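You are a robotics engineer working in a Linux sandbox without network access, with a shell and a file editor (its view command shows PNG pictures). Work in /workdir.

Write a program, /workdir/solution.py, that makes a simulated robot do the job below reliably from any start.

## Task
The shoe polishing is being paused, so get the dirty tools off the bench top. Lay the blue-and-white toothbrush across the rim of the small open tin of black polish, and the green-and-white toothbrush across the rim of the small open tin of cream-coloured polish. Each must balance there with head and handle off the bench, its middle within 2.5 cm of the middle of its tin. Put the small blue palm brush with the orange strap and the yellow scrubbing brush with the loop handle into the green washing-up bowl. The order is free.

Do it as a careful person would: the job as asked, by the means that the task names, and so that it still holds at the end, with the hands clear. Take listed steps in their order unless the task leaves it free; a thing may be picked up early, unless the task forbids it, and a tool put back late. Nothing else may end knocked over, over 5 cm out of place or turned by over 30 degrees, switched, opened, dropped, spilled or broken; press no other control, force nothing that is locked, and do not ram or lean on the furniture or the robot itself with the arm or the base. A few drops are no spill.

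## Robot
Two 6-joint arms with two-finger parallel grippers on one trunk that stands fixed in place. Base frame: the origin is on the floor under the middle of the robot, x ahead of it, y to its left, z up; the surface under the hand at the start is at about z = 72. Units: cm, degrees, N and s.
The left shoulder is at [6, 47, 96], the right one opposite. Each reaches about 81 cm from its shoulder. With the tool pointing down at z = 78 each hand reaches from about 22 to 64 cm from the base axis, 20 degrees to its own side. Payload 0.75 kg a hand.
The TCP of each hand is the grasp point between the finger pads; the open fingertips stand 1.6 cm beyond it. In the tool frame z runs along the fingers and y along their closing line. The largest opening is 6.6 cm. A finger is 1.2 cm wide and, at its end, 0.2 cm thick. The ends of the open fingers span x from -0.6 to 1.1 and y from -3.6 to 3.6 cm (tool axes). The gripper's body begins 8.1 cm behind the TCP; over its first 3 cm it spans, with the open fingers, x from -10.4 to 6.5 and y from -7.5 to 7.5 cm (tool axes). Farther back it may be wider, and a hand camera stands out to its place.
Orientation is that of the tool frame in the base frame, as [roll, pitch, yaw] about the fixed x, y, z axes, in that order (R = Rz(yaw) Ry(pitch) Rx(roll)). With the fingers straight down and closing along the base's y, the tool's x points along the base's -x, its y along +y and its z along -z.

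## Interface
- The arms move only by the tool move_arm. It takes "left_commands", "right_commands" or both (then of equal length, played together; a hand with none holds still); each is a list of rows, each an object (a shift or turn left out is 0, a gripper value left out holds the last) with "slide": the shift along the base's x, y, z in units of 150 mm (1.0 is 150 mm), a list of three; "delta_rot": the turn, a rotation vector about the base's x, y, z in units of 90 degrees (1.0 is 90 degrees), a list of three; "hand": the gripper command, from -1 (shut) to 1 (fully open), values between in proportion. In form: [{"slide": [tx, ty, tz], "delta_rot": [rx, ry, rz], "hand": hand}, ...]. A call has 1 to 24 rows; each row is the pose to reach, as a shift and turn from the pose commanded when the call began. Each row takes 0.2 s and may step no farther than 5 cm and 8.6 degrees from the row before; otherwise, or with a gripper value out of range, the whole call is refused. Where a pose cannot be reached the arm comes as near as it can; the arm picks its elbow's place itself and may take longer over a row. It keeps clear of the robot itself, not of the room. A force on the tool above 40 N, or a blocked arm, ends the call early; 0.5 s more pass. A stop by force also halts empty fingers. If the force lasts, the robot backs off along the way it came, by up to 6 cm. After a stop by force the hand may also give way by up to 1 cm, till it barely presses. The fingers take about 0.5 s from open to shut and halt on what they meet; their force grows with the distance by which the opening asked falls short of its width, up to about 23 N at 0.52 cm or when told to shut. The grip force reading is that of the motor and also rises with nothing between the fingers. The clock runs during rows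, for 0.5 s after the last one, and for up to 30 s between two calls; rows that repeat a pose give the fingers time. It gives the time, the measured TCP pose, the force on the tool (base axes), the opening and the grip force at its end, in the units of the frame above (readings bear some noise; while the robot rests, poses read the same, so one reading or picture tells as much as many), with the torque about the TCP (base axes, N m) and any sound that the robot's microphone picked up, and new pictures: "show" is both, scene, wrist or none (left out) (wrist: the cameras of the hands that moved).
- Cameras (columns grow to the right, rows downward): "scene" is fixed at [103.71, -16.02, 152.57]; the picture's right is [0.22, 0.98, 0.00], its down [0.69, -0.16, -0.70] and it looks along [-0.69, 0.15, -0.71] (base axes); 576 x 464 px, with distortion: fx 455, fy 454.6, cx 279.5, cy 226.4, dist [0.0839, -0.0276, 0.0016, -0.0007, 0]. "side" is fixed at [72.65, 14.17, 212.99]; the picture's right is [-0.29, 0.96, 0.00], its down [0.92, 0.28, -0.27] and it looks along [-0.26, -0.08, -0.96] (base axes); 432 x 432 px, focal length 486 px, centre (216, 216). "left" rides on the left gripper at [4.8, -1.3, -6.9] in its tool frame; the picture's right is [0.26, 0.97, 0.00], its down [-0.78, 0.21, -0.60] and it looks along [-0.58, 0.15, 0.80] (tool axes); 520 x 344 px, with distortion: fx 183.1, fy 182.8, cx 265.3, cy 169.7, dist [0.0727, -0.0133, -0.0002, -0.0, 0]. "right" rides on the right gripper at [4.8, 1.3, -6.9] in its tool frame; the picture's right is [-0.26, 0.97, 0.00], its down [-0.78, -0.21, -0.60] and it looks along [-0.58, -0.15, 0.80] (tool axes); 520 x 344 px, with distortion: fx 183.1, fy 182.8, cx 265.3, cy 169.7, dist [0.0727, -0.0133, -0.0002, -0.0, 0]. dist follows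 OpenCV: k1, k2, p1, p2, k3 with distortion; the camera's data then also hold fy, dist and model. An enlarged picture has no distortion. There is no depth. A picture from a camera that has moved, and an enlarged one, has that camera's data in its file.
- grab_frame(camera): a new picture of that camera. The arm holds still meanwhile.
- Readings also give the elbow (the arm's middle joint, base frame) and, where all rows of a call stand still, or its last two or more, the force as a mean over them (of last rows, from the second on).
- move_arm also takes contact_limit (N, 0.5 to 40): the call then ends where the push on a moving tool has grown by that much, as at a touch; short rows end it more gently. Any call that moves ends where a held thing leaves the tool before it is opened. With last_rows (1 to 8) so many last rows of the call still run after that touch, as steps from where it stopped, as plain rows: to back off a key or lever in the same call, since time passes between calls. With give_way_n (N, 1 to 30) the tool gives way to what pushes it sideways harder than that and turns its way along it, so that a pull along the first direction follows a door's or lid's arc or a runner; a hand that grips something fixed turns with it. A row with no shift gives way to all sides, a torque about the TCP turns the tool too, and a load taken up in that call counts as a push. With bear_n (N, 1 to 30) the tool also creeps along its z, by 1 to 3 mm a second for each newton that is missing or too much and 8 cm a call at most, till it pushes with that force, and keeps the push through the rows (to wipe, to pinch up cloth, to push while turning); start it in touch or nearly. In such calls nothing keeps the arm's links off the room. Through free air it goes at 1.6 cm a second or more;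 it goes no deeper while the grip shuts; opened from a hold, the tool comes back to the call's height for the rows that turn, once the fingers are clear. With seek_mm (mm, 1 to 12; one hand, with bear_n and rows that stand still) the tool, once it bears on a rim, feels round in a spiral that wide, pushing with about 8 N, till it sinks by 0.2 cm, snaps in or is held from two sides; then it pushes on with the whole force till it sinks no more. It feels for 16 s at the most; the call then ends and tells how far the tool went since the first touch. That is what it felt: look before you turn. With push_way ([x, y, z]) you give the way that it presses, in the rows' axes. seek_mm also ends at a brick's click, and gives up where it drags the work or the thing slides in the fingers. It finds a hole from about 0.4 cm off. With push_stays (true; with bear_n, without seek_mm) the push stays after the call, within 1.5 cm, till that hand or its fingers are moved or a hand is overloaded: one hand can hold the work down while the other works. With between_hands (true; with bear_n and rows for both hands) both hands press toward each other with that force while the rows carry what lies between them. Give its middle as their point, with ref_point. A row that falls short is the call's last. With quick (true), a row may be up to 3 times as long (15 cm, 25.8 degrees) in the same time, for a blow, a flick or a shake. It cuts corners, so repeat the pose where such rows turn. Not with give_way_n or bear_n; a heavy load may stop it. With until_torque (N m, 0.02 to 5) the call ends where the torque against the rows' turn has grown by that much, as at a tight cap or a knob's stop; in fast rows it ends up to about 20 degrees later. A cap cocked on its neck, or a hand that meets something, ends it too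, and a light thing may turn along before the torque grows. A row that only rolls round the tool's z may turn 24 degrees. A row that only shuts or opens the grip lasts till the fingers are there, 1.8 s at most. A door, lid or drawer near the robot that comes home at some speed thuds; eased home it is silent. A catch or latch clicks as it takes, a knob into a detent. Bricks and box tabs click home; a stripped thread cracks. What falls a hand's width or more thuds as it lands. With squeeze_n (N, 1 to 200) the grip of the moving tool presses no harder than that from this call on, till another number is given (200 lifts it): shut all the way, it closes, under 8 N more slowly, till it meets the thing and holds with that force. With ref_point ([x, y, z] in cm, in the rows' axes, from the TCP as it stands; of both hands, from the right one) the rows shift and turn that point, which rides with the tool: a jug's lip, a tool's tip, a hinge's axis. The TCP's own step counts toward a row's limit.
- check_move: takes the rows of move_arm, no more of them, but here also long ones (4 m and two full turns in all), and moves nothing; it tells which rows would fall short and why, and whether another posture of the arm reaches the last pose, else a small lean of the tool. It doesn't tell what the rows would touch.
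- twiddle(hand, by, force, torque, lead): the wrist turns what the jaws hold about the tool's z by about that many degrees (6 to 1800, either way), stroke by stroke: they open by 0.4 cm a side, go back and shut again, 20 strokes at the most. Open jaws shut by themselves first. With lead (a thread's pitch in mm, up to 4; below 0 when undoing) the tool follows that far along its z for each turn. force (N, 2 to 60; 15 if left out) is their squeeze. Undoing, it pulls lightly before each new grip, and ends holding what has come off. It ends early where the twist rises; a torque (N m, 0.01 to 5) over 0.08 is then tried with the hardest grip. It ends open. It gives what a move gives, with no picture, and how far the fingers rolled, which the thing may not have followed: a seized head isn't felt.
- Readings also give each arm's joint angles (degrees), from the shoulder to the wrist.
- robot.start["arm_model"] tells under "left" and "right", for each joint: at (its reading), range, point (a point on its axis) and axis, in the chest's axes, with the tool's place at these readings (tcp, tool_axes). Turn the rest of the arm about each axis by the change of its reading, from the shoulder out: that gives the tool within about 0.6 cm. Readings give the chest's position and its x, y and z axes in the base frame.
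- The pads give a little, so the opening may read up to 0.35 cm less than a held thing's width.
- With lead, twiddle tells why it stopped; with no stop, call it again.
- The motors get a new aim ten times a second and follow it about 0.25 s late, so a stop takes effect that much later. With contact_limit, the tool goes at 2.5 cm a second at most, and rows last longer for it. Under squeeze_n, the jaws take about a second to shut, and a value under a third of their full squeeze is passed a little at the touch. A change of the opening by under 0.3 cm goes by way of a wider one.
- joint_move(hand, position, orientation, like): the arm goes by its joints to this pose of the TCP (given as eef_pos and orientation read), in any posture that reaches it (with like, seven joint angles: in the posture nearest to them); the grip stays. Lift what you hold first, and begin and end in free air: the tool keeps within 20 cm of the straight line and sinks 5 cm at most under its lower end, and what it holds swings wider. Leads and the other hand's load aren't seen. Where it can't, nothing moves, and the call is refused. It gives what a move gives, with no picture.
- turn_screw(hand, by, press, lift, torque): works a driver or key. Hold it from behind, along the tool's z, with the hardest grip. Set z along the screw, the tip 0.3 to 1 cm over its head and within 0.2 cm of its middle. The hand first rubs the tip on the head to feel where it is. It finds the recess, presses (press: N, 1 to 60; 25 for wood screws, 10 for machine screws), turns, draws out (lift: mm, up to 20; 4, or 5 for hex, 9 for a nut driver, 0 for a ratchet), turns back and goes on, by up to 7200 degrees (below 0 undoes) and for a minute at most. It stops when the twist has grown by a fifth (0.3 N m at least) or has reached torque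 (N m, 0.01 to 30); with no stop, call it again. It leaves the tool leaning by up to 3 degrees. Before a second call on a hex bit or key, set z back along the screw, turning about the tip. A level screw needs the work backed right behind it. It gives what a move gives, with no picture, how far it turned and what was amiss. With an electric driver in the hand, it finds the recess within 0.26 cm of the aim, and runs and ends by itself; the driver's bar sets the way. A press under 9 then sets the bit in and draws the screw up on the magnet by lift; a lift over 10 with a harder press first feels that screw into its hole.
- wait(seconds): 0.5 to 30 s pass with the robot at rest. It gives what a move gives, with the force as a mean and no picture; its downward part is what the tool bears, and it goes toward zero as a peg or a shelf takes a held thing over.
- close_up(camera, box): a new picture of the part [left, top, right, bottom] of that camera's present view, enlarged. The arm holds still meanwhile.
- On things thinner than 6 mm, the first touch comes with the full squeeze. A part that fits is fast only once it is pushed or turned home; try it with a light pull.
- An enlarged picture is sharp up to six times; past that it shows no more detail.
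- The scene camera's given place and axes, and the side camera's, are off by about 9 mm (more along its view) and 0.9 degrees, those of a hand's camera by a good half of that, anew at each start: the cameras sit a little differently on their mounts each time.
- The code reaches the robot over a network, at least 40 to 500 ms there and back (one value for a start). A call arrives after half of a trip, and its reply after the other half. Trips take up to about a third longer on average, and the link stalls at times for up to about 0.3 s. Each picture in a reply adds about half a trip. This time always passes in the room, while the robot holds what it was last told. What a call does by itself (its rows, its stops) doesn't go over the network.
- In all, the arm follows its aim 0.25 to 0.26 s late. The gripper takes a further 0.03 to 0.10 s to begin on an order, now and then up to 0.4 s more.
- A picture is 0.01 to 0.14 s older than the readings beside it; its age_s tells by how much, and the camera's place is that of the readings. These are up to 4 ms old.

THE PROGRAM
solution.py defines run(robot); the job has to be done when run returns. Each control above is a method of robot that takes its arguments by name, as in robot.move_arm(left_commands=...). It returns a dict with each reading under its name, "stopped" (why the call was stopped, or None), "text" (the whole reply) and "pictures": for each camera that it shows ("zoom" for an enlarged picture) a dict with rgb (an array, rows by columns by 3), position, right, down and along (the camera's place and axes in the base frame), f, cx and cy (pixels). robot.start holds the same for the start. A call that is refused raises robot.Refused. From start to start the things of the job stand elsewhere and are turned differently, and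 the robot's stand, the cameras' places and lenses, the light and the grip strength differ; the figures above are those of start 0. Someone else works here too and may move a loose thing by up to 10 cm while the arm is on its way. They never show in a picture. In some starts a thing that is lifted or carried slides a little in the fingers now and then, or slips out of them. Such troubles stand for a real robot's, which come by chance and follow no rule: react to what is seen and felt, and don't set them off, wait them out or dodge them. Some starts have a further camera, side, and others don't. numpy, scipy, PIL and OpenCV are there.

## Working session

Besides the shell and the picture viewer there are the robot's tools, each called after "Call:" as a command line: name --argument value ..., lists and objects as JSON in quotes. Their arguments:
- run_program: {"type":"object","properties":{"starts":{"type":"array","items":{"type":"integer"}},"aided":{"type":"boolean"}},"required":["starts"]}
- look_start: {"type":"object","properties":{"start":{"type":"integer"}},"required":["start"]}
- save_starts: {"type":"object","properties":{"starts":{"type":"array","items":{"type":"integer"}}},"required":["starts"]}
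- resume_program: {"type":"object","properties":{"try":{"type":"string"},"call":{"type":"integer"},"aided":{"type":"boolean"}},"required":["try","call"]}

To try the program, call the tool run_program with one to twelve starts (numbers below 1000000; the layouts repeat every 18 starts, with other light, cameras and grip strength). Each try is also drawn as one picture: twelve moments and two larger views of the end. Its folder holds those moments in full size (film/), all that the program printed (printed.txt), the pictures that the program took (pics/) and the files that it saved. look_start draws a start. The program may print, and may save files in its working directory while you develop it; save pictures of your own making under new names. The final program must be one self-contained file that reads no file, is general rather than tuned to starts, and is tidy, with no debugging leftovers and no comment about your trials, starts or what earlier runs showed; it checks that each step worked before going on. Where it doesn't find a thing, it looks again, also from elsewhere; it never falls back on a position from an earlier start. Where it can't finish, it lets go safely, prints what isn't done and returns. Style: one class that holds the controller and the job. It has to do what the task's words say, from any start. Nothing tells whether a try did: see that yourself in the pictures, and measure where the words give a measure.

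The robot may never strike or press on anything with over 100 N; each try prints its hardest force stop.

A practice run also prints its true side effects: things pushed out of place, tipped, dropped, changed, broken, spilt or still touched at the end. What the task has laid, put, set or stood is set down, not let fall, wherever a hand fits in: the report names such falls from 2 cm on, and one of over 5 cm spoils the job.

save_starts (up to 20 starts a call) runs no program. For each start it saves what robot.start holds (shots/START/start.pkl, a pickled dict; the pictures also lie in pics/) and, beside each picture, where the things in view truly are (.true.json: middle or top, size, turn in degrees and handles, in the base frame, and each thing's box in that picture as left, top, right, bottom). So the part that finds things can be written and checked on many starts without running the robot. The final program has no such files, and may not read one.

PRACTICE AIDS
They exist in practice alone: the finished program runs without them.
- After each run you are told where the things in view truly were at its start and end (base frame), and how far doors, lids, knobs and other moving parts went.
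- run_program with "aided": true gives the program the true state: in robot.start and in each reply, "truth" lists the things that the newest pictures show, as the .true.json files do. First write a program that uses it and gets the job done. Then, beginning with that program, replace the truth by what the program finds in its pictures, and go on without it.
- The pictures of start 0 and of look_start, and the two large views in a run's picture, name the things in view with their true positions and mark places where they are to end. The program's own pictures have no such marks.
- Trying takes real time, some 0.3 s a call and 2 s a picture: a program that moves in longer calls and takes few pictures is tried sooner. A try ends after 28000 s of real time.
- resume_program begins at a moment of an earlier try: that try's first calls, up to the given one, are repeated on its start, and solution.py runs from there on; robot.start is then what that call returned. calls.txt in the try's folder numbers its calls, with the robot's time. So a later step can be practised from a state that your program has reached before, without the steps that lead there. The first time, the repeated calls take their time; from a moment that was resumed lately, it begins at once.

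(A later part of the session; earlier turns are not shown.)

```bash
cd /workdir && cat src/d_vision.py src/e_plan.py
```

```text
# ------------------------------------------------------------------ pictures

def make_view(picture):
    """A picture freed of lens distortion, with its camera as given."""
    rgb = np.ascontiguousarray(picture["rgb"], np.uint8)
    lens = np.array([[picture["f"], 0, picture["cx"]],
                     [0, picture.get("fy", picture["f"]), picture["cy"]], [0, 0, 1]], float)
    known = np.ones(rgb.shape[:2], np.uint8)
    if picture.get("dist") is not None:
        dist = np.array(picture["dist"], float)
        rgb = cv2.undistort(rgb, lens, dist)
        known = (cv2.undistort(known * 255, lens, dist) > 250).astype(np.uint8)
    u, _, v = np.linalg.svd(np.array([picture[k] for k in ("right", "down", "along")], float))
    return SimpleNamespace(rgb=rgb, lens=lens, known=known, axes=u @ v,
                           eye=np.array(picture["position"], float))


def project(view, points):
    """Pixels of points; those behind the camera land far outside the picture."""
    m = (view.lens @ view.axes).astype(np.float32)
    c = (np.asarray(points, np.float32) - view.eye.astype(np.float32)) @ m.T
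    return np.where(c[..., 2:] > .05, c[..., :2] / np.maximum(c[..., 2:], .05), np.float32(-1e4))


def sample(image, pixels):
    """Image values at pixels of any array shape, zero outside the picture."""
    flat = pixels.reshape(-1, 2).astype(np.float32)
    padded = np.pad(flat, ((0, -len(flat) % 1024), (0, 0))).reshape(-1, 1024, 2)
    values = cv2.remap(image, padded, None, cv2.INTER_LINEAR)
    return values.reshape((-1,) + image.shape[2:])[:len(flat)].reshape(pixels.shape[:-1] + image.shape[2:])


def paint(mask, view, points, value, grow=0):
    """Fills the picture of a convex body into a mask."""
    depth = (points - view.eye) @ view.axes[2]
    points = points + np.maximum(.3 - depth, 0)[:, None] * view.axes[2]
    if depth.max() > .3:
        hull = cv2.convexHull(np.clip(project(view, points), -2e4, 2e4).round().astype(np.int32))
        cv2.fillConvexPoly(mask, hull, value)
        if grow:
            cv2.polylines(mask, [hull], True, value, 2 * grow + 1)


def bench_colour(view):
    """Mean RGB of the bare, lit bench top: the reference for this camera's colour cast."""
    points = grid(np.arange(24, 62, .7), np.arange(-55, 55, .7), [BENCH])
    rgb = sample(view.rgb, project(view, points)).astype(float)
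    tint = np.log((rgb[:, ::2] + 6) / (rgb[:, 1:2] + 6))
    plain = (rgb.min(1) > 45) & (rgb.max(1) < 220) & (np.abs(tint).max(1) < .3)
    near = plain
    for radius in (.15, .08, .05):
        near = plain & (np.linalg.norm(tint - np.median(tint[near], 0), axis=1) < radius)
    return np.median(rgb[near], 0)


def features(view, blur):
    """Colour features, scaled so that a step of 1 is a clear edge, and colour classes (0 to 1)."""
    rgb = cv2.GaussianBlur(view.rgb.astype(np.float32), (0, 0), blur) * (100 / view.white).astype(np.float32)
    r, g, b = np.moveaxis(np.log(rgb + 6), -1, 0)
    root = np.sqrt(rgb)
    light = (r + g + b) / 3 - np.float32(np.log(106))
    green, blue, yellow = np.minimum(g - r, g - b + .05), b - (r + g) / 2, np.minimum(r, g + .1) - b
    edges = {"light": light / .25,
             "dark": -light / .3,
             "neutral": (r - g) / .06,
             "green": green / .12,
             "very green": (rgb[..., 1] - rgb.mean(-1)) / 10,
             "blue": blue / .2,
             "very blue": (root[..., 2] - root[..., :2].mean(-1)) / .55,
             "orange": (r - g) / .3,
             "yellow": 1.2 * root[..., :2].min(-1) - .7 * root[..., 2],
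             "cream": (light + 2 * np.clip(r - b, 0, .35)) / .35}
    lit_cream = ramp(light + 2 * np.clip(r - b, 0, .3), .1, .4) * ramp(r - g, -.02, .04)
    shaded_cream = ramp(r - b, .22, .32) * ramp(r - g, .04, .08) * ramp(r - g, .26, .2) * ramp(light, -1.3, -1)
    classes = {"green": ramp(green, .04, .16),
               "bottle": ramp(g - b, .2, .45) * ramp(g - r, .05, .25),
               "blue": ramp(blue, .1, .3),
               "orange": ramp(r - g, .15, .35),
               "pale": ramp(np.maximum(green, blue), .3, .18),
               "warm": ramp(r - b, .15, .4),
               "yellow": ramp(yellow, .15, .35) * ramp(r - g - .3 * (g - b), .17, .11),
               "cream": np.maximum(lit_cream, shaded_cream) * ramp(r - b, .65, .55),
               "black": (ramp(r - g, .02, .045) * ramp(r - g, .25, .18) * ramp(np.abs(b - g), .12, .06)
                         * (.72 + .28 * ramp(light, -.1, -.4))),
               "bench": np.maximum(ramp(np.hypot(r - g, b - g), .11, .06) * ramp(light, .55, .4),
                                   ramp(light, -.5, -.8))}
    return edges, classes


def near_edge(view):
    """The x at which the bench's colour begins."""
    xs = np.arange(10, 38, .5)
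    alike = ramp(features(view, 1.0)[0]["neutral"], 1.5, .5)
    share = sample(alike, project(view, grid(xs, span(55, 1), [BENCH]))).reshape(len(xs), -1).mean(1)
    return xs[5 + np.convolve(share, np.sign(span(5, 1))[::-1], "valid").argmax()]


def outline(model, origin, axes, eye):
    """Points on the visible outline of a placed shape, with their outward normals, by feature."""
    ahead = unit(origin + model.level * UP - eye)
    across = unit(np.cross(ahead, [.3, 1, .1]))
    frame = np.array([across, np.cross(ahead, across), ahead])

    def flat(points):
        c = (points - eye) @ frame.T
        return (100 * c[:, :2] / np.maximum(c[:, 2:], .5)).astype(np.float32)

    bodies = [points @ axes.T + origin for points, _ in model.parts]
    rings = [body[cv2.convexHull(flat(body), returnPoints=False)[:, 0]] for body in bodies]
    found = {}
    for ring, (_, kinds) in zip(rings, model.parts):
        closed = np.vstack([ring, ring[:1]])
        sides = np.diff(closed, axis=0)
        normals = np.cross(sides, unit(ring - eye))
        way = np.r_[0, np.cumsum(np.linalg.norm(normals, axis=1) + 1e-6)]
        count = int(way[-1] / model.step) + 1
        at = (np.arange(count) + .5) * way[-1] / count
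        i = np.searchsorted(way, at) - 1
        points = closed[i] + sides[i] * ((at - way[i]) / np.diff(way)[i])[:, None]
        keep = np.ones(count, bool)
        for other, (_, other_kinds) in zip(rings, model.parts):
            if other is not ring and other_kinds == kinds:
                polygon = flat(other)
                keep &= [cv2.pointPolygonTest(polygon, (float(u), float(v)), False) < 0 for u, v in flat(points)]
        found.setdefault(kinds, []).append(np.c_[points, unit(normals[i])][keep])
    return {kinds: np.vstack(rows) for kinds, rows in found.items()}


def match(view, maps, known, model, origin, axes, shifts, depths, thin=1):
    """Merit, edge quality and visible share of a shape's outline at each shift of its place."""
    total, seen, count = 0, 0, 0
    for kinds, rows in outline(model, origin, axes, view.eye).items():
        points, normals = rows[::thin, :3], rows[::thin, 3:]
        for depth in depths:
            inner = project(view, (points - min(depth, .7 * model.depth) * normals) + shifts[:, None])
            outer = project(view, (points + depth * normals) + shifts[:, None])
            visible = (sample(known, inner) > .99) & (sample(known, outer) > .99)
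            step = np.max([sample(maps[k], inner) - sample(maps[k], outer) for k in kinds], axis=0)
            total = total + (step / np.sqrt(1 + step * step) * visible).sum(1)
            seen = seen + visible.sum(1)
            count += len(points)
    return (total - .3 * seen) / count, total / np.maximum(seen, 1), seen / count


def locate(view, known, model, middle, radius, z, yaws=None, expected=None):
    """Matches, best first, of a shape that stands at height z within a radius of a place.

    `expected` is the turn with which it is expected at that very place, if it is."""
    middle, near = np.array([middle[0], middle[1], z]), expected is not None
    pixel = np.linalg.norm(middle + model.level * UP - view.eye) / view.lens[0, 0]
    maps, classes = features(view, max(.7, .1 / pixel))
    known = known.astype(np.float32)
    spots = grid(*[span(radius + np.hypot(*model.spot[:2]), model.step)] * 2, [0]) + middle
    if not near:
        spots = spots[(spots[:, 0] > STAND[0]) & (np.hypot(spots[:, 0] - 6, np.abs(spots[:, 1]) - 47) < 70)]
    if model.colour:
        at = project(view, spots + model.spot[2] * UP)
        hidden = sample(known, at) < .99 if radius < 5 else False
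        spots = spots[(sample(classes[model.colour], at) * sample(known, at) > .5) | hidden]
    rough = []
    for yaw in np.arange(0, model.period or 1, 7.5) if yaws is None else yaws:
        axes = about(2, yaw)
        origins = spots - axes @ model.spot * [1, 1, 0]
        origins = origins[np.linalg.norm(origins - middle, axis=1) <= radius]
        cells = np.floor((origins[:, :2] - middle[:2]) / 30 + .5) @ [1, 100]
        for cell in np.unique(cells):
            group = origins[cells == cell]
            centre = group.mean(0)
            merit = match(view, maps, known, model, centre, axes, group - centre,
                          [max(model.depth, 2 * pixel)], thin=2)[0]
            rough.append((merit.max(), group[merit.argmax()], yaw))
    starts = [(middle, expected)] if near else []
    for _, origin, yaw in sorted(rough, key=lambda r: -r[0]):
        if len(starts) < 4 and all(np.linalg.norm(origin - o) > 1.2 or abs(wrap(yaw - y, model.period or 360)) > 25
                                   for o, y in starts):
            starts.append((origin, yaw))
    fits = [refine(view, maps, known, model, origin, yaw, pixel) for origin, yaw in starts]
    good = []
    for fit in fits:
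        if model.rim is not None and pixel < .12:
            snap_to_rim(view, maps["light"], known, model.rim, fit, pixel)
        fit.shape, fit.view = model, view
        fit.colour = colour_share(view, classes, known, model, fit, unseen=near)
        stayed = near and np.linalg.norm(fit.origin - middle) < 1.5
        fit.score = (fit.quality - .45) * fit.colour * fit.visible ** (.5 if near else 1) + .05 * stayed
        quality, colour = model.least
        if (fit.score > .09 and fit.quality > (.55 if stayed else quality) and fit.colour > colour - .1 * near
                and fit.visible > (.15 if near and fit.quality > .9 else .25)):
            good.append(fit)
    return sorted(good, key=lambda fit: -fit.score)


def reverses(fit, thing):
    """Whether a match has a thing's middle part where it was, but its ends the other way round."""
    was, now = (each.origin + about(2, each.yaw) @ each.shape.spot for each in (thing, fit))
    return np.hypot(*(now - was)[:2]) < 3 and abs(wrap(fit.yaw - thing.yaw, fit.shape.period or 1)) > 150


def refine(view, maps, known, model, origin, yaw, pixel):
    """Climbs to the nearest best match. A large shape may also seem a little nearer or farther."""
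    depths = [max(.15, 1.2 * pixel), max(.6 * model.depth, 2 * pixel)]
    z, loose = origin[2], model.step > 1
    for scale in (1, 1, .5, .5, .25, .12):
        ray = origin + model.level * UP - view.eye
        shifts = grid(*[span(2, 1) * scale * model.step * .6] * 2, [0])
        if loose:
            shifts = np.vstack([shifts + k * scale * ray for k in (0, -.02, .02)])
        best = None
        for turn in (0, -4 * scale, 4 * scale) if model.period else (0,):
            merit, quality, visible = match(view, maps, known, model, origin, about(2, yaw + turn), shifts, depths)
            i = merit.argmax()
            if best is None or merit[i] > best.merit:
                best = SimpleNamespace(origin=origin + shifts[i], yaw=yaw + turn, merit=merit[i],
                                       quality=quality[i], visible=visible[i])
        origin, yaw = best.origin, best.yaw
    ray = origin + model.level * UP - view.eye
    best.origin = origin + ray * (z - origin[2]) / ray[2]
    return best


def snap_to_rim(view, light, known, rim, fit, pixel):
    """Moves a match onto the thin bright line of a metal rim, if that shows."""
    size = 2 * int(.35 / pixel) + 1
    lines = cv2.morphologyEx(light, cv2.MORPH_TOPHAT, cv2.getStructuringElement(cv2.MORPH_ELLIPSE, (size, size)))
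    lines = cv2.dilate(np.minimum(lines, 1), np.ones((3, 3))) * known
    shifts = grid(span(2, .1), span(2, .1), [0])
    share = sample(lines, project(view, rim + fit.origin + shifts[:, None])).mean(1)
    if share.max() > .6 * max(fit.visible, .3):
        fit.origin = fit.origin + shifts[share.argmax()]


def colour_share(view, classes, known, model, fit, unseen):
    """The least share to which the marked places of a matched shape have their colours."""
    shares = [1.0]
    for points, colour in model.marks:
        at = project(view, points @ about(2, fit.yaw).T + fit.origin)
        visible = sample(known, at) > .99
        shares.append(sample(classes[colour], at)[visible].mean() if visible.any() else unseen)
    return min(shares)


# ------------------------------------------------------------------ the hand

def finger_edges(width):
    """Points and directions along the finger edges that a hand's camera sees (tool frame)."""
    points, directions = [], []
    for s in (-1, 1):
        corners = np.array([(1.52, 1.07, -1.5), (.85, -.13, 1.6), (.85, 0, 1.6), (-.22, 0, 1.6), (-1.07, 0, -3)])
        corners = (corners + [0, width / 2, 0]) * [1, s, 1]
        for i, at in ((0, np.linspace(0, .93, 20)), (2, np.linspace(.2, .8, 6)), (3, np.linspace(.05, 1, 20))):
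            side = corners[i + 1] - corners[i]
            points.append(corners[i] + at[:, None] * side)
            directions.append(np.tile(s * unit(side), (len(at), 1)))
    return np.vstack(points), np.vstack(directions)


def finger_bodies(width):
    """Convex bodies (tool frame) that cover the fingers."""
    tip = [(.85, 0, 1.6), (-.25, 0, 1.6), (.85, .1, 1.6), (-1.9, 0, -7.5), (1.75, 0, -3), (1.85, 1.7, -3), (-1, 1.7, -3)]
    root = [(x, y, z) for x, z in ((1.8, -2.7), (2.8, -4.4), (3, -5.6), (2.6, -7.5), (-1.9, -7.5)) for y in (0, 2.6)]
    return [(np.array(body) + [0, width / 2, 0]) * [1, s, 1] for body in (tip, root) for s in (-1, 1)]


def mount_error(view, tcp, axes, width):
    """Where a hand's camera truly sits, as a shift in the tool frame, from its fingers' edges."""
    edges, directions = finger_edges(width)
    best = np.zeros(3)
    for half, step, gap in ((1.8, .2, 4), (.3, .05, 2)):
        shifts = grid(*[span(half, step)] * 3) + best
        points = (edges - shifts[:, None]) @ axes.T + tcp
        at = project(view, points)
        normal = gap * unit(project(view, points + .02 * directions @ axes.T) - at)[..., ::-1] * [-1, 1]
        grey = cv2.GaussianBlur(np.log(view.rgb.mean(2, dtype=np.float32) + 12), (0, 0), gap / 2.5)
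        best = shifts[np.clip(sample(grey, at + normal) - sample(grey, at - normal), -.5, .8).mean(1).argmax()]
    return best

# ------------------------------------------------------------------ reach and clearance

DOWN = np.diag([-1.0, 1.0, -1.0])
TIP = np.array([.3, 0, 1.6])
BLOCKED = 1000.0
CLUTTER_HEIGHT = 11.0


def hand_spheres(hand, width):
    """The hand's bulk in the tool frame, as spheres of the fingers and of the rest."""
    y, s = width / 2, -SIDE[hand]
    fingers = [((xa, k * (y + ya), za), (xb, k * (y + yb), zb), r) for k in (1, -1) for xa, ya, za, xb, yb, zb, r in
               ((.3, 0, 1.1, .3, .2, 0, .5), (.2, .4, -1.3, .2, .7, -3, 1.1), (.5, 1.1, -5, .5, 1.1, -7, 2))]
    body = [((1.7, -6.2, -9.7), (1.7, 6.2, -9.7), 1.6), ((-1.7, -6.2, -9.7), (-1.7, 6.2, -9.7), 1.6),
            ((-8.9, -.6, -11.5), (-8.9, .6, -11.5), 2.6), ((-3.5, 0, -12), (-6.5, 0, -12), 1.7),
            ((5.3, 1.4 * s, -7.6), (3.5, 1.4 * s, -8.6), 1.4), ((0, 0, -13), (0, 0, -20), 3.2)]
    return beads(fingers), beads(body)


def beads(capsules):
    """Rows (x, y, z, radius) of spheres that fill capsules (end, end, radius)."""
    return np.array([(*point, r) for a, b, r in capsules for point in
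                     np.linspace(a, b, 2 + int(np.linalg.norm(np.subtract(a, b)) / 2.6))])


def hull_points(model):
    """Points on the edges of a shape's bulk, in its own frame."""
    points = []
    for half_x, half_y, radius, height in model.slabs:
        ring = rounded_box(half_x, half_y, radius, 0)[1::3]
        sides = grid(span(half_x - radius, 2.5), [-half_y, half_y], [0])
        points += [np.vstack([ring, sides]) + z * UP for z in ([height] if points else [0, height])]
    return np.vstack(points)


def box_distance(points, half_x, half_y, radius):
    """Signed level distance from a rectangle with round corners."""
    qx, qy = np.abs(points[..., 0]) - (half_x - radius), np.abs(points[..., 1]) - (half_y - radius)
    return np.hypot(np.maximum(qx, 0), np.maximum(qy, 0)) + np.minimum(np.maximum(qx, qy), 0) - radius


def prism_distance(aside, above):
    return np.hypot(np.maximum(aside, 0), np.maximum(above, 0)) + np.minimum(np.maximum(aside, above), 0)


def distance_to(thing, points):
    """Distance of points from a thing; the bowl is hollow."""
    local = (points - thing.origin.astype(np.float32)) @ about(2, thing.yaw).astype(np.float32)
    z = local[..., 2]
    if thing.name == "bowl":
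        out = box_distance(local, 15.2, 11.15, 6.2)
        wall = prism_distance(np.abs(out + 2.2 - .155 * np.minimum(z, 15)) - .25, z - 15)
        lip = prism_distance(np.abs(out - .9) - .95, np.abs(z - 14.4) - .6)
        return np.minimum(wall, lip)
    return np.min([prism_distance(box_distance(local, *slab[:3]), z - slab[3]) for slab in thing.shape.slabs], axis=0)


def posture(arm, tcp, axes):
    """For tool poses: the wrist, the elbow, the last joint's angle and the margin to the arm's limits."""
    tool = axes[..., 2]
    wrist = tcp - arm.tool * tool
    span_ = wrist - arm.shoulder
    out = unit(span_ * [1, 1, 0])
    radius, length = np.hypot(span_[..., 0], span_[..., 1]), np.linalg.norm(span_, axis=-1)
    opening = np.arccos(np.clip((arm.upper ** 2 + length ** 2 - arm.fore ** 2) / (2 * arm.upper * length), -1, 1))
    rise = np.arctan2(span_[..., 2], radius) + opening
    elbow = arm.shoulder + arm.upper * (np.cos(rise)[..., None] * out + np.sin(rise)[..., None] * UP)
    fore = unit(wrist - elbow)
    hinge = unit(np.cross(fore, tool))
    bend = np.degrees(np.arccos(np.clip((fore * tool).sum(-1), -1, 1)))
    twist = np.degrees(np.arccos(np.clip((hinge * np.cross(UP, out)).sum(-1), -1, 1)))
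    roll = np.degrees(np.arctan2(-(np.cross(hinge, axes[..., 1]) * tool).sum(-1), (hinge * axes[..., 1]).sum(-1)))
    margin = np.min([arm.upper + arm.fore - .7 - length, (np.degrees(rise) - 10) / 3, radius - 14, (bend - 10) / 3,
                     (120 - bend) / 3, (100 - twist) / 6, (168 - np.abs(roll)) / 5], axis=0)
    return SimpleNamespace(wrist=wrist, elbow=elbow, roll=roll, margin=margin)


def crowding(gap, wanted):
    """Cost of a gap that is smaller than wanted."""
    return np.maximum(wanted - gap, 0) ** 2 * (1 + 2 / (np.maximum(gap, 0) + .3)) + BLOCKED * (gap < .1)


def grasps(model, awkward=False):
    """Ways to hold a shape: the tool's place and axes in its frame, with a cost for leaning.

    Awkward ones lean farther, lie off the middle, or are askew and turn it as the fingers shut."""
    held, k = model.grip, int(awkward)
    ways = grid([0, 180], span(48 + 8 * k, 8), span(10 + 10 * k, 10), span(20 * k, 10), span(k, 1))
    flip, lean, roll, skew, shift = ways[np.abs(ways[:, 2:4]).sum(1) <= 20].T
    axes = about(2, flip + skew) @ about(0, roll) @ about(1, lean) @ DOWN
    tcp = held.point + np.outer(shift, [held.slack, 0, 0]) + apply(axes, held.past * UP - TIP)
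    corners = TIP + grid([-.55, .55], [-held.opening / 2, held.opening / 2], [0])
    lowest = (tcp[:, None] + apply(axes, corners))[..., 2].min(1)
    tcp[:, 2] += np.maximum(min(held.point[2] - held.past, .2) - lowest, 0)
    cost = (lean / 24) ** 2 + (roll / 7) ** 2 + (skew / 7) ** 2 + 4 * shift ** 2
    cost += 20 * (np.abs(roll) > 10) * (held.width < 2)     # the very tips hold a thin thing poorly
    return [SimpleNamespace(tcp=p, axes=r, skew=s, cost=c) for p, r, s, c in zip(tcp, axes, skew, cost)]


def tool_pose(origin, yaw, grasp):
    """The tool's pose (or poses) when it holds a thing that stands at a place."""
    turn = about(2, yaw)
    return origin + turn @ grasp.tcp, turn @ grasp.axes


def placed(thing, points):
    return points @ (about(2, thing.yaw) @ thing.lie).T + thing.origin


def arm_of(start, hand):
    """The shoulder's place and the lengths of an arm's links."""
    model = start["arm_model"][hand]
    shoulder, elbow, wrist = np.array(model["point"], float)[1::2]
    upper, fore, tool = np.linalg.norm([elbow - shoulder, wrist - elbow, model["tcp"] - wrist], axis=1)
    return SimpleNamespace(shoulder=shoulder + start["chest position"], upper=upper, fore=fore, tool=tool)
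```

```bash
cd /workdir && sed -n 1,440p src/f_job.py
```

```text
# ------------------------------------------------------------------ the controller and the job

CAMERA_ERROR = np.array([.9, .9, .9, .8, .8, .8])       # spread of a fixed camera's turn and shift
ARM_ERROR = np.array([3, 3, 3, .4, .4, .25])            # and of an arm's reading,
ARM_MEMORY = np.array([600, 600, 600, 200, 200, 200])   # which changes over so long a way
OPEN = 6.6
LOW, HIGH = 4.0, 9.0    # the last look is LOW above the grasp, the one before it HIGH farther back
APPROACH = (0, 0), (LOW, 0), (LOW, HIGH / 2), (LOW, HIGH), (2 * LOW, 0)
BALANCE = -.6           # the point along a toothbrush that goes over the middle of its tin
CELLS = np.arange(10, 90), np.arange(-70, 70)


class Job:
    """Drives the arms through the job. A step that fails raises RuntimeError and is tried again."""

    def __init__(self, robot):
        self.robot, self.state = robot, robot.start
        self.arms = {hand: arm_of(robot.start, hand) for hand in SIDE}
        self.fixed = sorted(camera for camera in robot.start["pictures"] if camera not in SIDE)
        self.things = {name: SimpleNamespace(name=name, shape=model, origin=None, yaw=0.0, lie=np.eye(3),
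                                             fell=False, done=False, trouble="it has moved")
                       for name, model in SHAPES.items()}
        self.bowl = self.things["bowl"]
        self.hand = self.load = self.grasp = None
        self.white, self.mounts = {}, {}
        self.bare = self.clutter = self.edge = None
        self.failed = {hand: [] for hand in SIDE}
        sources = self.fixed + list(SIDE)
        self.slots = {name: 6 * i + np.arange(6) for i, name in enumerate(sources)}
        self.slots.update({name: 6 * len(sources) + 3 * i + np.arange(3) for i, name in enumerate(SHAPES)})
        spread = np.concatenate([ARM_ERROR if name in SIDE else CAMERA_ERROR for name in sources]
                                + [np.ones(3 * len(SHAPES))])
        self.estimate, self.covariance = np.zeros(len(spread)), np.diag(spread ** 2)

    # -------------------------------------------------------------- what is where

    def reading(self, hand):
        return (np.array(self.state[hand + "_eef_pos"], float),
                Rotation.from_euler("xyz", self.state[hand + "_orientation"], degrees=True).as_matrix())

    def width(self, hand):
        return self.state[hand + "_gripper_width"]

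    def frame(self, hand, tcp, axes):
        """The axes that swing with an arm, in which its error is steadiest."""
        arm = self.arms[hand]
        return about(2, heading(tcp - arm.tool * axes[..., 2] - arm.shoulder))

    def error(self, source, frame):
        """The turn and the shift from a source's given pose to its true one."""
        error = self.estimate[self.slots[source]]
        return rotation(frame @ error[:3]), frame @ error[3:]

    def pose(self, hand):
        tcp, axes = self.reading(hand)
        turn, shift = self.error(hand, self.frame(hand, tcp, axes))
        return tcp + shift, turn @ axes

    def as_read(self, hand, tcp, axes):
        turn, shift = self.error(hand, self.frame(hand, tcp, axes))
        return tcp - shift, np.swapaxes(turn, -1, -2) @ axes

    def drift(self, hand, way):
        """An arm's error is less well known after it has moved."""
        slot, keep = self.slots[hand], np.exp(-way / ARM_MEMORY)
        self.estimate[slot] *= keep
        self.covariance[slot] *= keep[:, None]
        self.covariance[:, slot] *= keep
        self.covariance[slot, slot] += (1 - keep ** 2) * ARM_ERROR ** 2

    def reset(self, thing, origin, yaw):
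        """Forgets where a thing was."""
        slot = self.slots[thing.name]
        thing.origin, thing.yaw = np.array(origin, float), yaw
        self.estimate[slot] = origin[0], origin[1], yaw
        self.covariance[slot] = self.covariance[:, slot] = 0
        self.covariance[slot, slot] = 30 ** 2

    def fuse(self, rows, residual, noise):
        gain = self.covariance @ rows.T @ np.linalg.inv(rows @ self.covariance @ rows.T + noise)
        self.estimate += gain @ residual
        self.covariance -= gain @ rows @ self.covariance
        self.covariance = (self.covariance + self.covariance.T) / 2
        for thing in self.standing():
            thing.origin[0], thing.origin[1], thing.yaw = self.estimate[self.slots[thing.name]]

    def register(self, thing, fit, may_have_moved):
        """Takes in a sighting, which also tells of the error of the camera that made it."""
        model, view, source = fit.shape, fit.view, self.slots[fit.view.source]
        if model is not thing.shape:
            thing.shape, thing.origin = model, None
        spot = fit.origin + model.level * UP
        ray = spot - view.eye
        flatten = np.c_[np.eye(2), -ray[:2] / ray[2]]
        along, across, _ = about(2, fit.yaw).T
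        rows = np.zeros((3, len(self.estimate)))
        rows[:, self.slots[thing.name]] = np.eye(3)
        rows[:2, source[:3]] = flatten @ np.radians(np.cross(np.eye(3), spot - view.pivot)) @ view.frame
        rows[:2, source[3:]] = -flatten @ view.frame
        rows[2, source[:3]] = across[:2] @ flatten @ np.cross(np.eye(3), along) @ view.frame
        doubt = np.hypot(model.doubt, view.doubt * np.linalg.norm(ray)) * (1 + 8 * max(.8 - fit.quality, 0))
        doubt *= (1 if may_have_moved else 2) / np.sqrt(fit.visible)
        noise = np.zeros((3, 3))
        noise[:2, :2] = doubt ** 2 * flatten @ flatten.T
        noise[2, 2] = (1 + np.degrees(doubt / model.slabs[0][0])) ** 2 if model.period else 1e6
        residual = np.zeros(3)
        if thing.origin is not None:
            residual[:] = *(fit.origin - thing.origin)[:2], wrap(fit.yaw - thing.yaw, model.period or 1)
        if thing.origin is None or residual @ np.linalg.solve(rows @ self.covariance @ rows.T + noise, residual) > 16:
            if not may_have_moved:
                return False
            self.reset(thing, fit.origin, fit.yaw)
            residual[:] = 0
        thing.origin[2] = fit.origin[2]
        self.fuse(rows, residual, noise)
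        return True

    def standing(self, but=None):
        """The things whose places are known and that aren't in a hand."""
        return [thing for thing in self.things.values()
                if thing.origin is not None and thing is not self.load and thing is not but]

    def in_bowl(self, point):
        bowl = self.bowl
        return bowl.origin is not None and box_distance((point - bowl.origin) @ about(2, bowl.yaw), 14, 10, 5) < 0

    def support(self, thing, model, point, ray=-UP):
        """The height at which a thing of some shape would rest, if it is seen at a place along a ray."""
        if thing.name not in GOALS or model.pitch:
            return BENCH
        goal = self.things[GOALS[thing.name]]
        if goal is not self.bowl and goal.origin is not None:
            rim = goal.origin + goal.shape.top * UP
            if np.linalg.norm(point + ray * (rim[2] - point[2]) / ray[2] - rim) < 3.6:
                return rim[2]
        return BENCH + BOWL_FLOOR * self.in_bowl(point)

    # -------------------------------------------------------------- looking

    def view_of(self, camera, picture):
        view = make_view(picture)
        view.source, view.white = camera, self.white[camera]
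        view.pivot, view.frame, view.doubt = view.eye, np.eye(3), .003
        if camera in SIDE:
            tcp, axes = self.reading(camera)
            view.eye = view.eye + axes @ self.mounts[camera]
            view.pivot, view.frame, view.doubt = tcp, self.frame(camera, tcp, axes), .008
        return view

    def grab(self, camera):
        return self.view_of(camera, self.robot.grab_frame(camera=camera)["pictures"][camera])

    def aligned(self, view):
        """A view with its camera where it is now thought to have been."""
        turn, shift = self.error(view.source, view.frame)
        return SimpleNamespace(**{**vars(view), "eye": view.pivot + shift + turn @ (view.eye - view.pivot),
                                  "axes": view.axes @ turn.T, "pivot": view.pivot + shift})

    def unhidden(self, view, thing):
        """Where in a view nothing known may stand in front of a thing."""
        known = view.known.copy()
        top = thing.shape.top + (BENCH if thing.origin is None else thing.origin[2])
        inside = thing.origin is not None and self.in_bowl(thing.origin)
        if self.bowl.origin is not None and thing is not self.bowl and not (inside and self.in_bowl(view.eye)):
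            paint(known, view, placed(self.bowl, np.vstack([BOWL_RIM, BOWL_FOOT])), 0, 1)
            if inside or GOALS.get(thing.name) == "bowl":
                paint(known, view, placed(self.bowl, BOWL_MOUTH), 1)
        for other in self.things.values():
            if other.origin is not None and other is not thing and other is not self.bowl \
                    and other.origin[2] + other.shape.top > top + .8:
                for body, _ in other.shape.parts:
                    paint(known, view, placed(other, body), 0, 3)
        for hand in SIDE:
            tcp, axes = self.pose(hand)
            if hand == view.source:
                for body in finger_bodies(self.width(hand)):
                    paint(known, view, body @ axes.T + tcp, 0, 2)
                continue
            spheres = np.vstack(hand_spheres(hand, self.width(hand)))
            spheres[:, :3] = spheres[:, :3] @ axes.T + tcp
            forearm = beads([(spheres[-1, :3], self.state[hand + "_elbow"], 3.5)])
            for *centre, radius in np.vstack([spheres, forearm]):
                paint(known, view, centre + (radius + .5) * unit(grid(*[[-1, 0, 1]] * 3)), 0)
        return known & view.known

    def search(self, thing, model, view, radius=None):
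        """The best match of a thing in a view: within a radius of where it was, or anywhere in reach."""
        seen = self.aligned(view)
        known = self.unhidden(seen, thing)
        if radius:
            z = self.support(thing, model, thing.origin)
            fits = [fit for fit in locate(seen, known, model, thing.origin, radius, z, expected=thing.yaw)
                    if fit.visible > .85 or not reverses(fit, thing)]
        else:
            z = BENCH
            fits = locate(seen, known, model, (44, 0), 26 if thing is self.bowl else 64, z)
        for fit in fits:
            rest = self.support(thing, model, fit.origin, fit.origin - seen.eye)
            if rest != z:
                fit = (locate(seen, known, model, fit.origin, 4, rest, expected=fit.yaw) or [fit])[0]
            if self.plausible(thing, fit):
                return fit
        return None

    def plausible(self, thing, fit):
        """Whether a match isn't behind the bowl, inside another thing, or leaning on nothing."""
        eye, goal = fit.view.eye, self.things[GOALS.get(thing.name, "bowl")]
        if fit.shape.pitch:
            along, across, _ = (goal.origin - fit.origin) @ about(2, fit.yaw)
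            return abs(across) < 3.6 and 2.3 - abs(across) < -np.sign(fit.shape.pitch) * along < 13
        ray = fit.origin + fit.shape.level * UP - eye
        at_rim = eye + ray * max((BENCH + self.bowl.shape.top - eye[2]) / ray[2], 0)
        if thing is not self.bowl and self.in_bowl(at_rim) and not self.in_bowl(fit.origin):
            return False
        points = hull_points(fit.shape) @ about(2, fit.yaw).T + fit.origin
        for other in self.standing(but=thing):
            twin, under = other.shape.top == fit.shape.top, other is goal and thing.fell
            if (twin or under) and distance_to(other, points).min() < (-.3 if twin else -1):
                return False
        return True

    def see(self, thing, views, radius=None):
        """Takes in the best sighting of a thing that some views give, if there is one."""
        models = [SHAPES[thing.name]] + FALLEN.get(thing.name, []) * thing.fell
        fits = [fit for fit in (self.search(thing, model, view, radius) for view in views for model in models) if fit]
        if fits:
            best = max(fits, key=lambda fit: fit.score + .05 * (fit.shape is thing.shape))
            self.register(thing, best, may_have_moved=True)
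        return bool(fits)

    def glance(self, view, but=None):
        """Takes in the things that a view shows well and about where they are expected."""
        for thing in self.standing(but):
            seen = self.aligned(view)
            ray = thing.origin + thing.shape.level * UP - seen.eye
            known = self.unhidden(seen, thing)
            shown = sample(known, project(seen, placed(thing, hull_points(thing.shape)))).mean()
            if unit(ray)[2] < -.45 and shown > .4:
                yaws = thing.yaw + np.array([-6, 0, 6] if thing.shape.period else [0])
                for fit in locate(seen, known, thing.shape, thing.origin, 4.9, thing.origin[2], yaws,
                                  expected=thing.yaw)[:1]:
                    if fit.visible > .5 and fit.quality > .65:
                        self.register(thing, fit, may_have_moved=False)
        bottle = self.things["spray bottle"]
        if bottle.origin is None:
            self.see(bottle, [view])

    def look(self, camera, thing):
        """Takes a new picture and finds a thing in it near where it was."""
        view = self.grab(camera)
        self.glance(view, but=thing)
        return self.see(thing, [view], 14)

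    def grasp_on(self, thing):
        tcp, axes = self.pose(self.hand)
        own = about(2, thing.yaw) @ thing.lie
        return SimpleNamespace(tcp=(tcp - thing.origin) @ own, axes=own.T @ axes, cost=0.0,
                               roll=posture(self.arms[self.hand], *self.reading(self.hand)).roll)

    def fixed_views(self):
        """Views by the fixed cameras: whole, and enlarged on each half of the bench."""
        views = []
        for camera in self.fixed:
            view = self.grab(camera)
            views.append(view)
            height, width = view.known.shape
            for y in (-30, 30):
                corner = project(self.aligned(view), [42, y, BENCH]) - [width / 4, height / 4]
                left, top = np.clip(corner, 0, [width / 2, height / 2]).astype(int).tolist()
                box = [left, top, left + width // 2, top + height // 2]
                views.append(self.view_of(camera, self.robot.close_up(camera=camera, box=box)["pictures"]["zoom"]))
        return views

    def view_from(self, hand, place):
        """A view by an empty hand from high over a place."""
        self.use(hand)
        shoulder = self.arms[hand].shoulder
        out = np.r_[place[:2], shoulder[2]] - shoulder
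        tcp = shoulder + unit(out) * np.clip(np.linalg.norm(out) - 2, 24, 48)
        tcp[2] = BENCH + 30
        self.travel(hand, tcp, about(2, heading(out)) @ about(1, np.clip(56 - np.linalg.norm(out), 0, 14)) @ DOWN)
        self.set_fingers(hand, OPEN)
        return self.grab(hand)

    def viewpoints(self, thing):
        """Groups of views and the radius to search in them: near a thing's last place first, then all over."""
        if thing.origin is not None and self.hand and not self.load:
            yield [self.view_from(self.hand, thing.origin)], 18
            self.park(self.hand)
        yield self.fixed_views(), None
        for hand, side in SIDE.items() if not self.load else ():
            for x, y in ((30, 42), (32, 22), (54, 32), (42, 4)):
                yield [self.view_from(hand, (x, y * side))], None

    def find(self, thing):
        for views, radius in self.viewpoints(thing):
            if self.see(thing, views, radius):
                self.glance(views[0], but=thing)
                return True
        return False

    def survey(self):
        """Calibrates the cameras, and finds the things and the bare bench in the first pictures."""
        for camera, picture in self.state["pictures"].items():
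            view = make_view(picture)
            self.white[camera] = bench_colour(view)
            if camera in SIDE:
                self.mounts[camera] = mount_error(view, *self.reading(camera), self.width(camera))
        views = [self.view_of(camera, self.state["pictures"][camera]) for camera in self.fixed + list(SIDE)]
        for view in views[:len(self.fixed)]:
            self.glance(view)
            for thing in self.things.values():
                if thing.origin is None:
                    self.see(thing, [view])
            if self.bare is None:
                self.bare = view, self.bare_pixels(view)
        for view in views[len(self.fixed):]:
            self.glance(view)

    def bare_pixels(self, view):
        """Where a view shows the bench or a known thing."""
        seen = self.aligned(view)
        bare = (features(seen, 1.5)[1]["bench"] > .3).astype(np.uint8) | (1 - view.known)
        for thing in self.standing():
            paint(bare, seen, placed(thing, hull_points(thing.shape)), 1, 4)
        return bare

    def map_clutter(self):
        """Finds the bench's edge and, for each of its cells, the distance to whatever else lies there."""
        view, bare = self.bare
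        seen, cells = self.aligned(view), grid(*CELLS, [BENCH])
        self.edge = near_edge(seen)
        taken = (sample(1 - bare, project(seen, cells)) > 0) & (cells[:, 0] > self.edge + 6)
        taken = cv2.morphologyEx(taken.reshape(len(CELLS[0]), -1).astype(np.uint8), cv2.MORPH_OPEN, np.ones((3, 3)))
        taken = cv2.morphologyEx(taken, cv2.MORPH_CLOSE, cv2.getStructuringElement(cv2.MORPH_ELLIPSE, (11, 11)))
        self.clutter = cv2.distanceTransform(1 - taken, cv2.DIST_L2, 5) - .5

    # -------------------------------------------------------------- choosing poses

    def clutter_gap(self, points):
        i, j = (np.clip(np.rint(points[..., k] - c[0]), 0, len(c) - 1).astype(int) for k, c in enumerate(CELLS))
        return prism_distance(self.clutter[i, j], points[..., 2] - BENCH - CLUTTER_HEIGHT)

    def pose_cost(self, hand, tcp, axes, width, spared=(), carried=False):
        """Cost of tool poses for reach and clearance. The fingers may come close to spared things."""
        arm = posture(self.arms[hand], *self.as_read(hand, tcp, axes))
        cost = crowding(arm.margin, 2.5) + .3 * np.maximum(4 - arm.margin, 0) ** 2
        for at, turned in self.failed[hand]:
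            cost += 15 * (np.linalg.norm(tcp - at, axis=1) < 3) * ((axes * turned).sum((1, 2)) > 2.9)
        ok = cost < BLOCKED
        if not ok.any():
            return cost
        fingers, body = hand_spheres(hand, width)
        if carried:
            points = (hull_points(self.load.shape) - self.grasp.tcp) @ self.grasp.axes
            body = np.vstack([body, np.c_[points, np.full(len(points), 1.0)]])
        spheres, n = np.vstack([fingers, body]), len(fingers)
        forearm = arm.wrist[ok, None] + np.array([[.15], [.3], [.45]]) * (arm.elbow - arm.wrist)[ok, None]
        points = np.concatenate([tcp[ok, None] + apply(axes[ok], spheres[:, :3]), forearm], 1).astype(np.float32)
        radii = np.r_[spheres[:, 3], 3.6, 3.6, 3.6]
        finger_gap, body_gap = np.full(len(points), 9.0), (points[..., 2] - BENCH - radii)[:, n:].min(1)
        low, high = points.min((0, 1)), points.max((0, 1))
        for thing in self.standing():
            if np.linalg.norm(np.clip(thing.origin, low, high) - thing.origin) < sum(thing.shape.slabs[-1][::3]) + 7:
                gaps = distance_to(thing, points) - radii
                body_gap = np.minimum(body_gap, gaps[:, n:].min(1))
                if thing.name not in spared:
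                    finger_gap = np.minimum(finger_gap, gaps[:, :n].min(1))
        clutter = np.clip(2 - (self.clutter_gap(points) - radii).min(1), 0, 4) ** 2
        stand_gap = (prism_distance(points[..., 0] - STAND[0], points[..., 2] - STAND[1]) - radii).min(1)
        cost[ok] += crowding(body_gap, 3) + crowding(finger_gap, 1.5) + crowding(stand_gap, 1.5) + .5 * clutter
        return cost

    def shun(self, tcp, axes, error):
        """Notes the pose at which an error arose, so that the next try goes another way."""
        self.failed[self.hand].append((tcp, axes))
        return error

    def way_cost(self, hand, tcp, axes, way, width, spared, limit=BLOCKED):
        """The worst cost on a way to tool poses, given as (rise, retreat along the tool) pairs."""
        cost = np.zeros(len(tcp))
        for rise, back in way:
            ok = cost < limit
            if ok.any():
                at = tcp[ok] + rise * UP - back * axes[ok, :, 2]
                cost[ok] = np.maximum(cost[ok], self.pose_cost(hand, at, axes[ok], width, spared))
        return np.where(cost < limit, cost, BLOCKED + cost)

    def take_cost(self, hand, thing, tcp, axes):
        goal = GOALS[thing.name]
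        on_tin = goal != "bowl" and thing.origin[2] + thing.shape.lift > BENCH + 1
        spared = (thing.name, goal) if on_tin else (thing.name,)
        return self.way_cost(hand, tcp, axes, APPROACH, thing.shape.grip.opening, spared)

    def ways_to_take(self, hand, thing, awkward=False):
        """The best grasps by which a hand can take a thing, cheapest first."""
        ways = grasps(thing.shape, awkward)
        tcp, axes = map(np.array, zip(*[tool_pose(thing.origin, thing.yaw, way) for way in ways]))
        rolls = posture(self.arms[hand], tcp, axes).roll
        for way, cost, roll in zip(ways, self.take_cost(hand, thing, tcp, axes), rolls):
            way.cost, way.roll = way.cost + cost, roll
        return sorted((way for way in ways if way.cost < BLOCKED), key=lambda way: way.cost)[:80]

    def spots(self, thing, goal):
        """Places for a thing in the bowl, on a tin or (with no goal) on the bare bench, with their costs."""
        if goal is None:
            x, y, yaws = grid(np.arange(28, 56, 3), span(39, 3), np.arange(0, 360, 30)).T
            origins = np.c_[x, y, np.full(len(x), BENCH)]
        elif goal is self.bowl:
            x, y, yaws = grid(span(9, 1.5), span(6, 1), np.arange(0, 360, 15)).T
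            origins, yaws = placed(goal, np.c_[x, y, np.full(len(x), BOWL_FLOOR)]), yaws + goal.yaw
        else:
            yaws = np.arange(0, 360, 10)
            origins = goal.origin + goal.shape.top * UP - BALANCE * about(2, yaws)[..., 0]
        points = origins[:, None] + apply(about(2, yaws), hull_points(thing.shape))
        gap = np.full(len(origins), 9.0)
        for other in self.standing(but=thing):
            if other is not goal:
                gap = np.minimum(gap, distance_to(other, points).min(1))
        if goal is self.bowl:
            local = (points - goal.origin) @ about(2, goal.yaw)
            cost = crowding(np.minimum(gap, -box_distance(local, 12.8, 8.8, 4).max(1)), 1.6)
        elif goal:
            cost = crowding(gap + .5, 2.5) + np.clip(3 - self.clutter_gap(points).min(1), 0, 4) ** 2
        else:
            gap = np.min([gap, self.clutter_gap(points).min(1), points[..., 0].min(1) - self.edge - 1], axis=0)
            cost = crowding(gap - 1, 2.5) + BLOCKED * self.in_bowl(origins)
        ok = cost < BLOCKED
        return SimpleNamespace(goal=goal, origins=origins[ok], yaws=yaws[ok], cost=cost[ok])

    def lay_costs(self, hand, thing, spots, grasp, limit=BLOCKED):
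        """The cost of setting a thing down at each spot; those over the limit aren't worked out."""
        lie = about(1, thing.shape.pitch)
        levelled = SimpleNamespace(tcp=(grasp.tcp - thing.shape.lift * UP) @ lie, axes=lie.T @ grasp.axes)
        tcp, axes = tool_pose(spots.origins, spots.yaws, levelled)
        cost = grasp.cost + spots.cost + ((posture(self.arms[hand], tcp, axes).roll - grasp.roll) / 110) ** 2
        ok = cost < limit
        top = self.hover_height(spots.goal)
        way = [(rise, 0) for rise in (0, top, 3, 6, 9, 13) if rise <= top]
```

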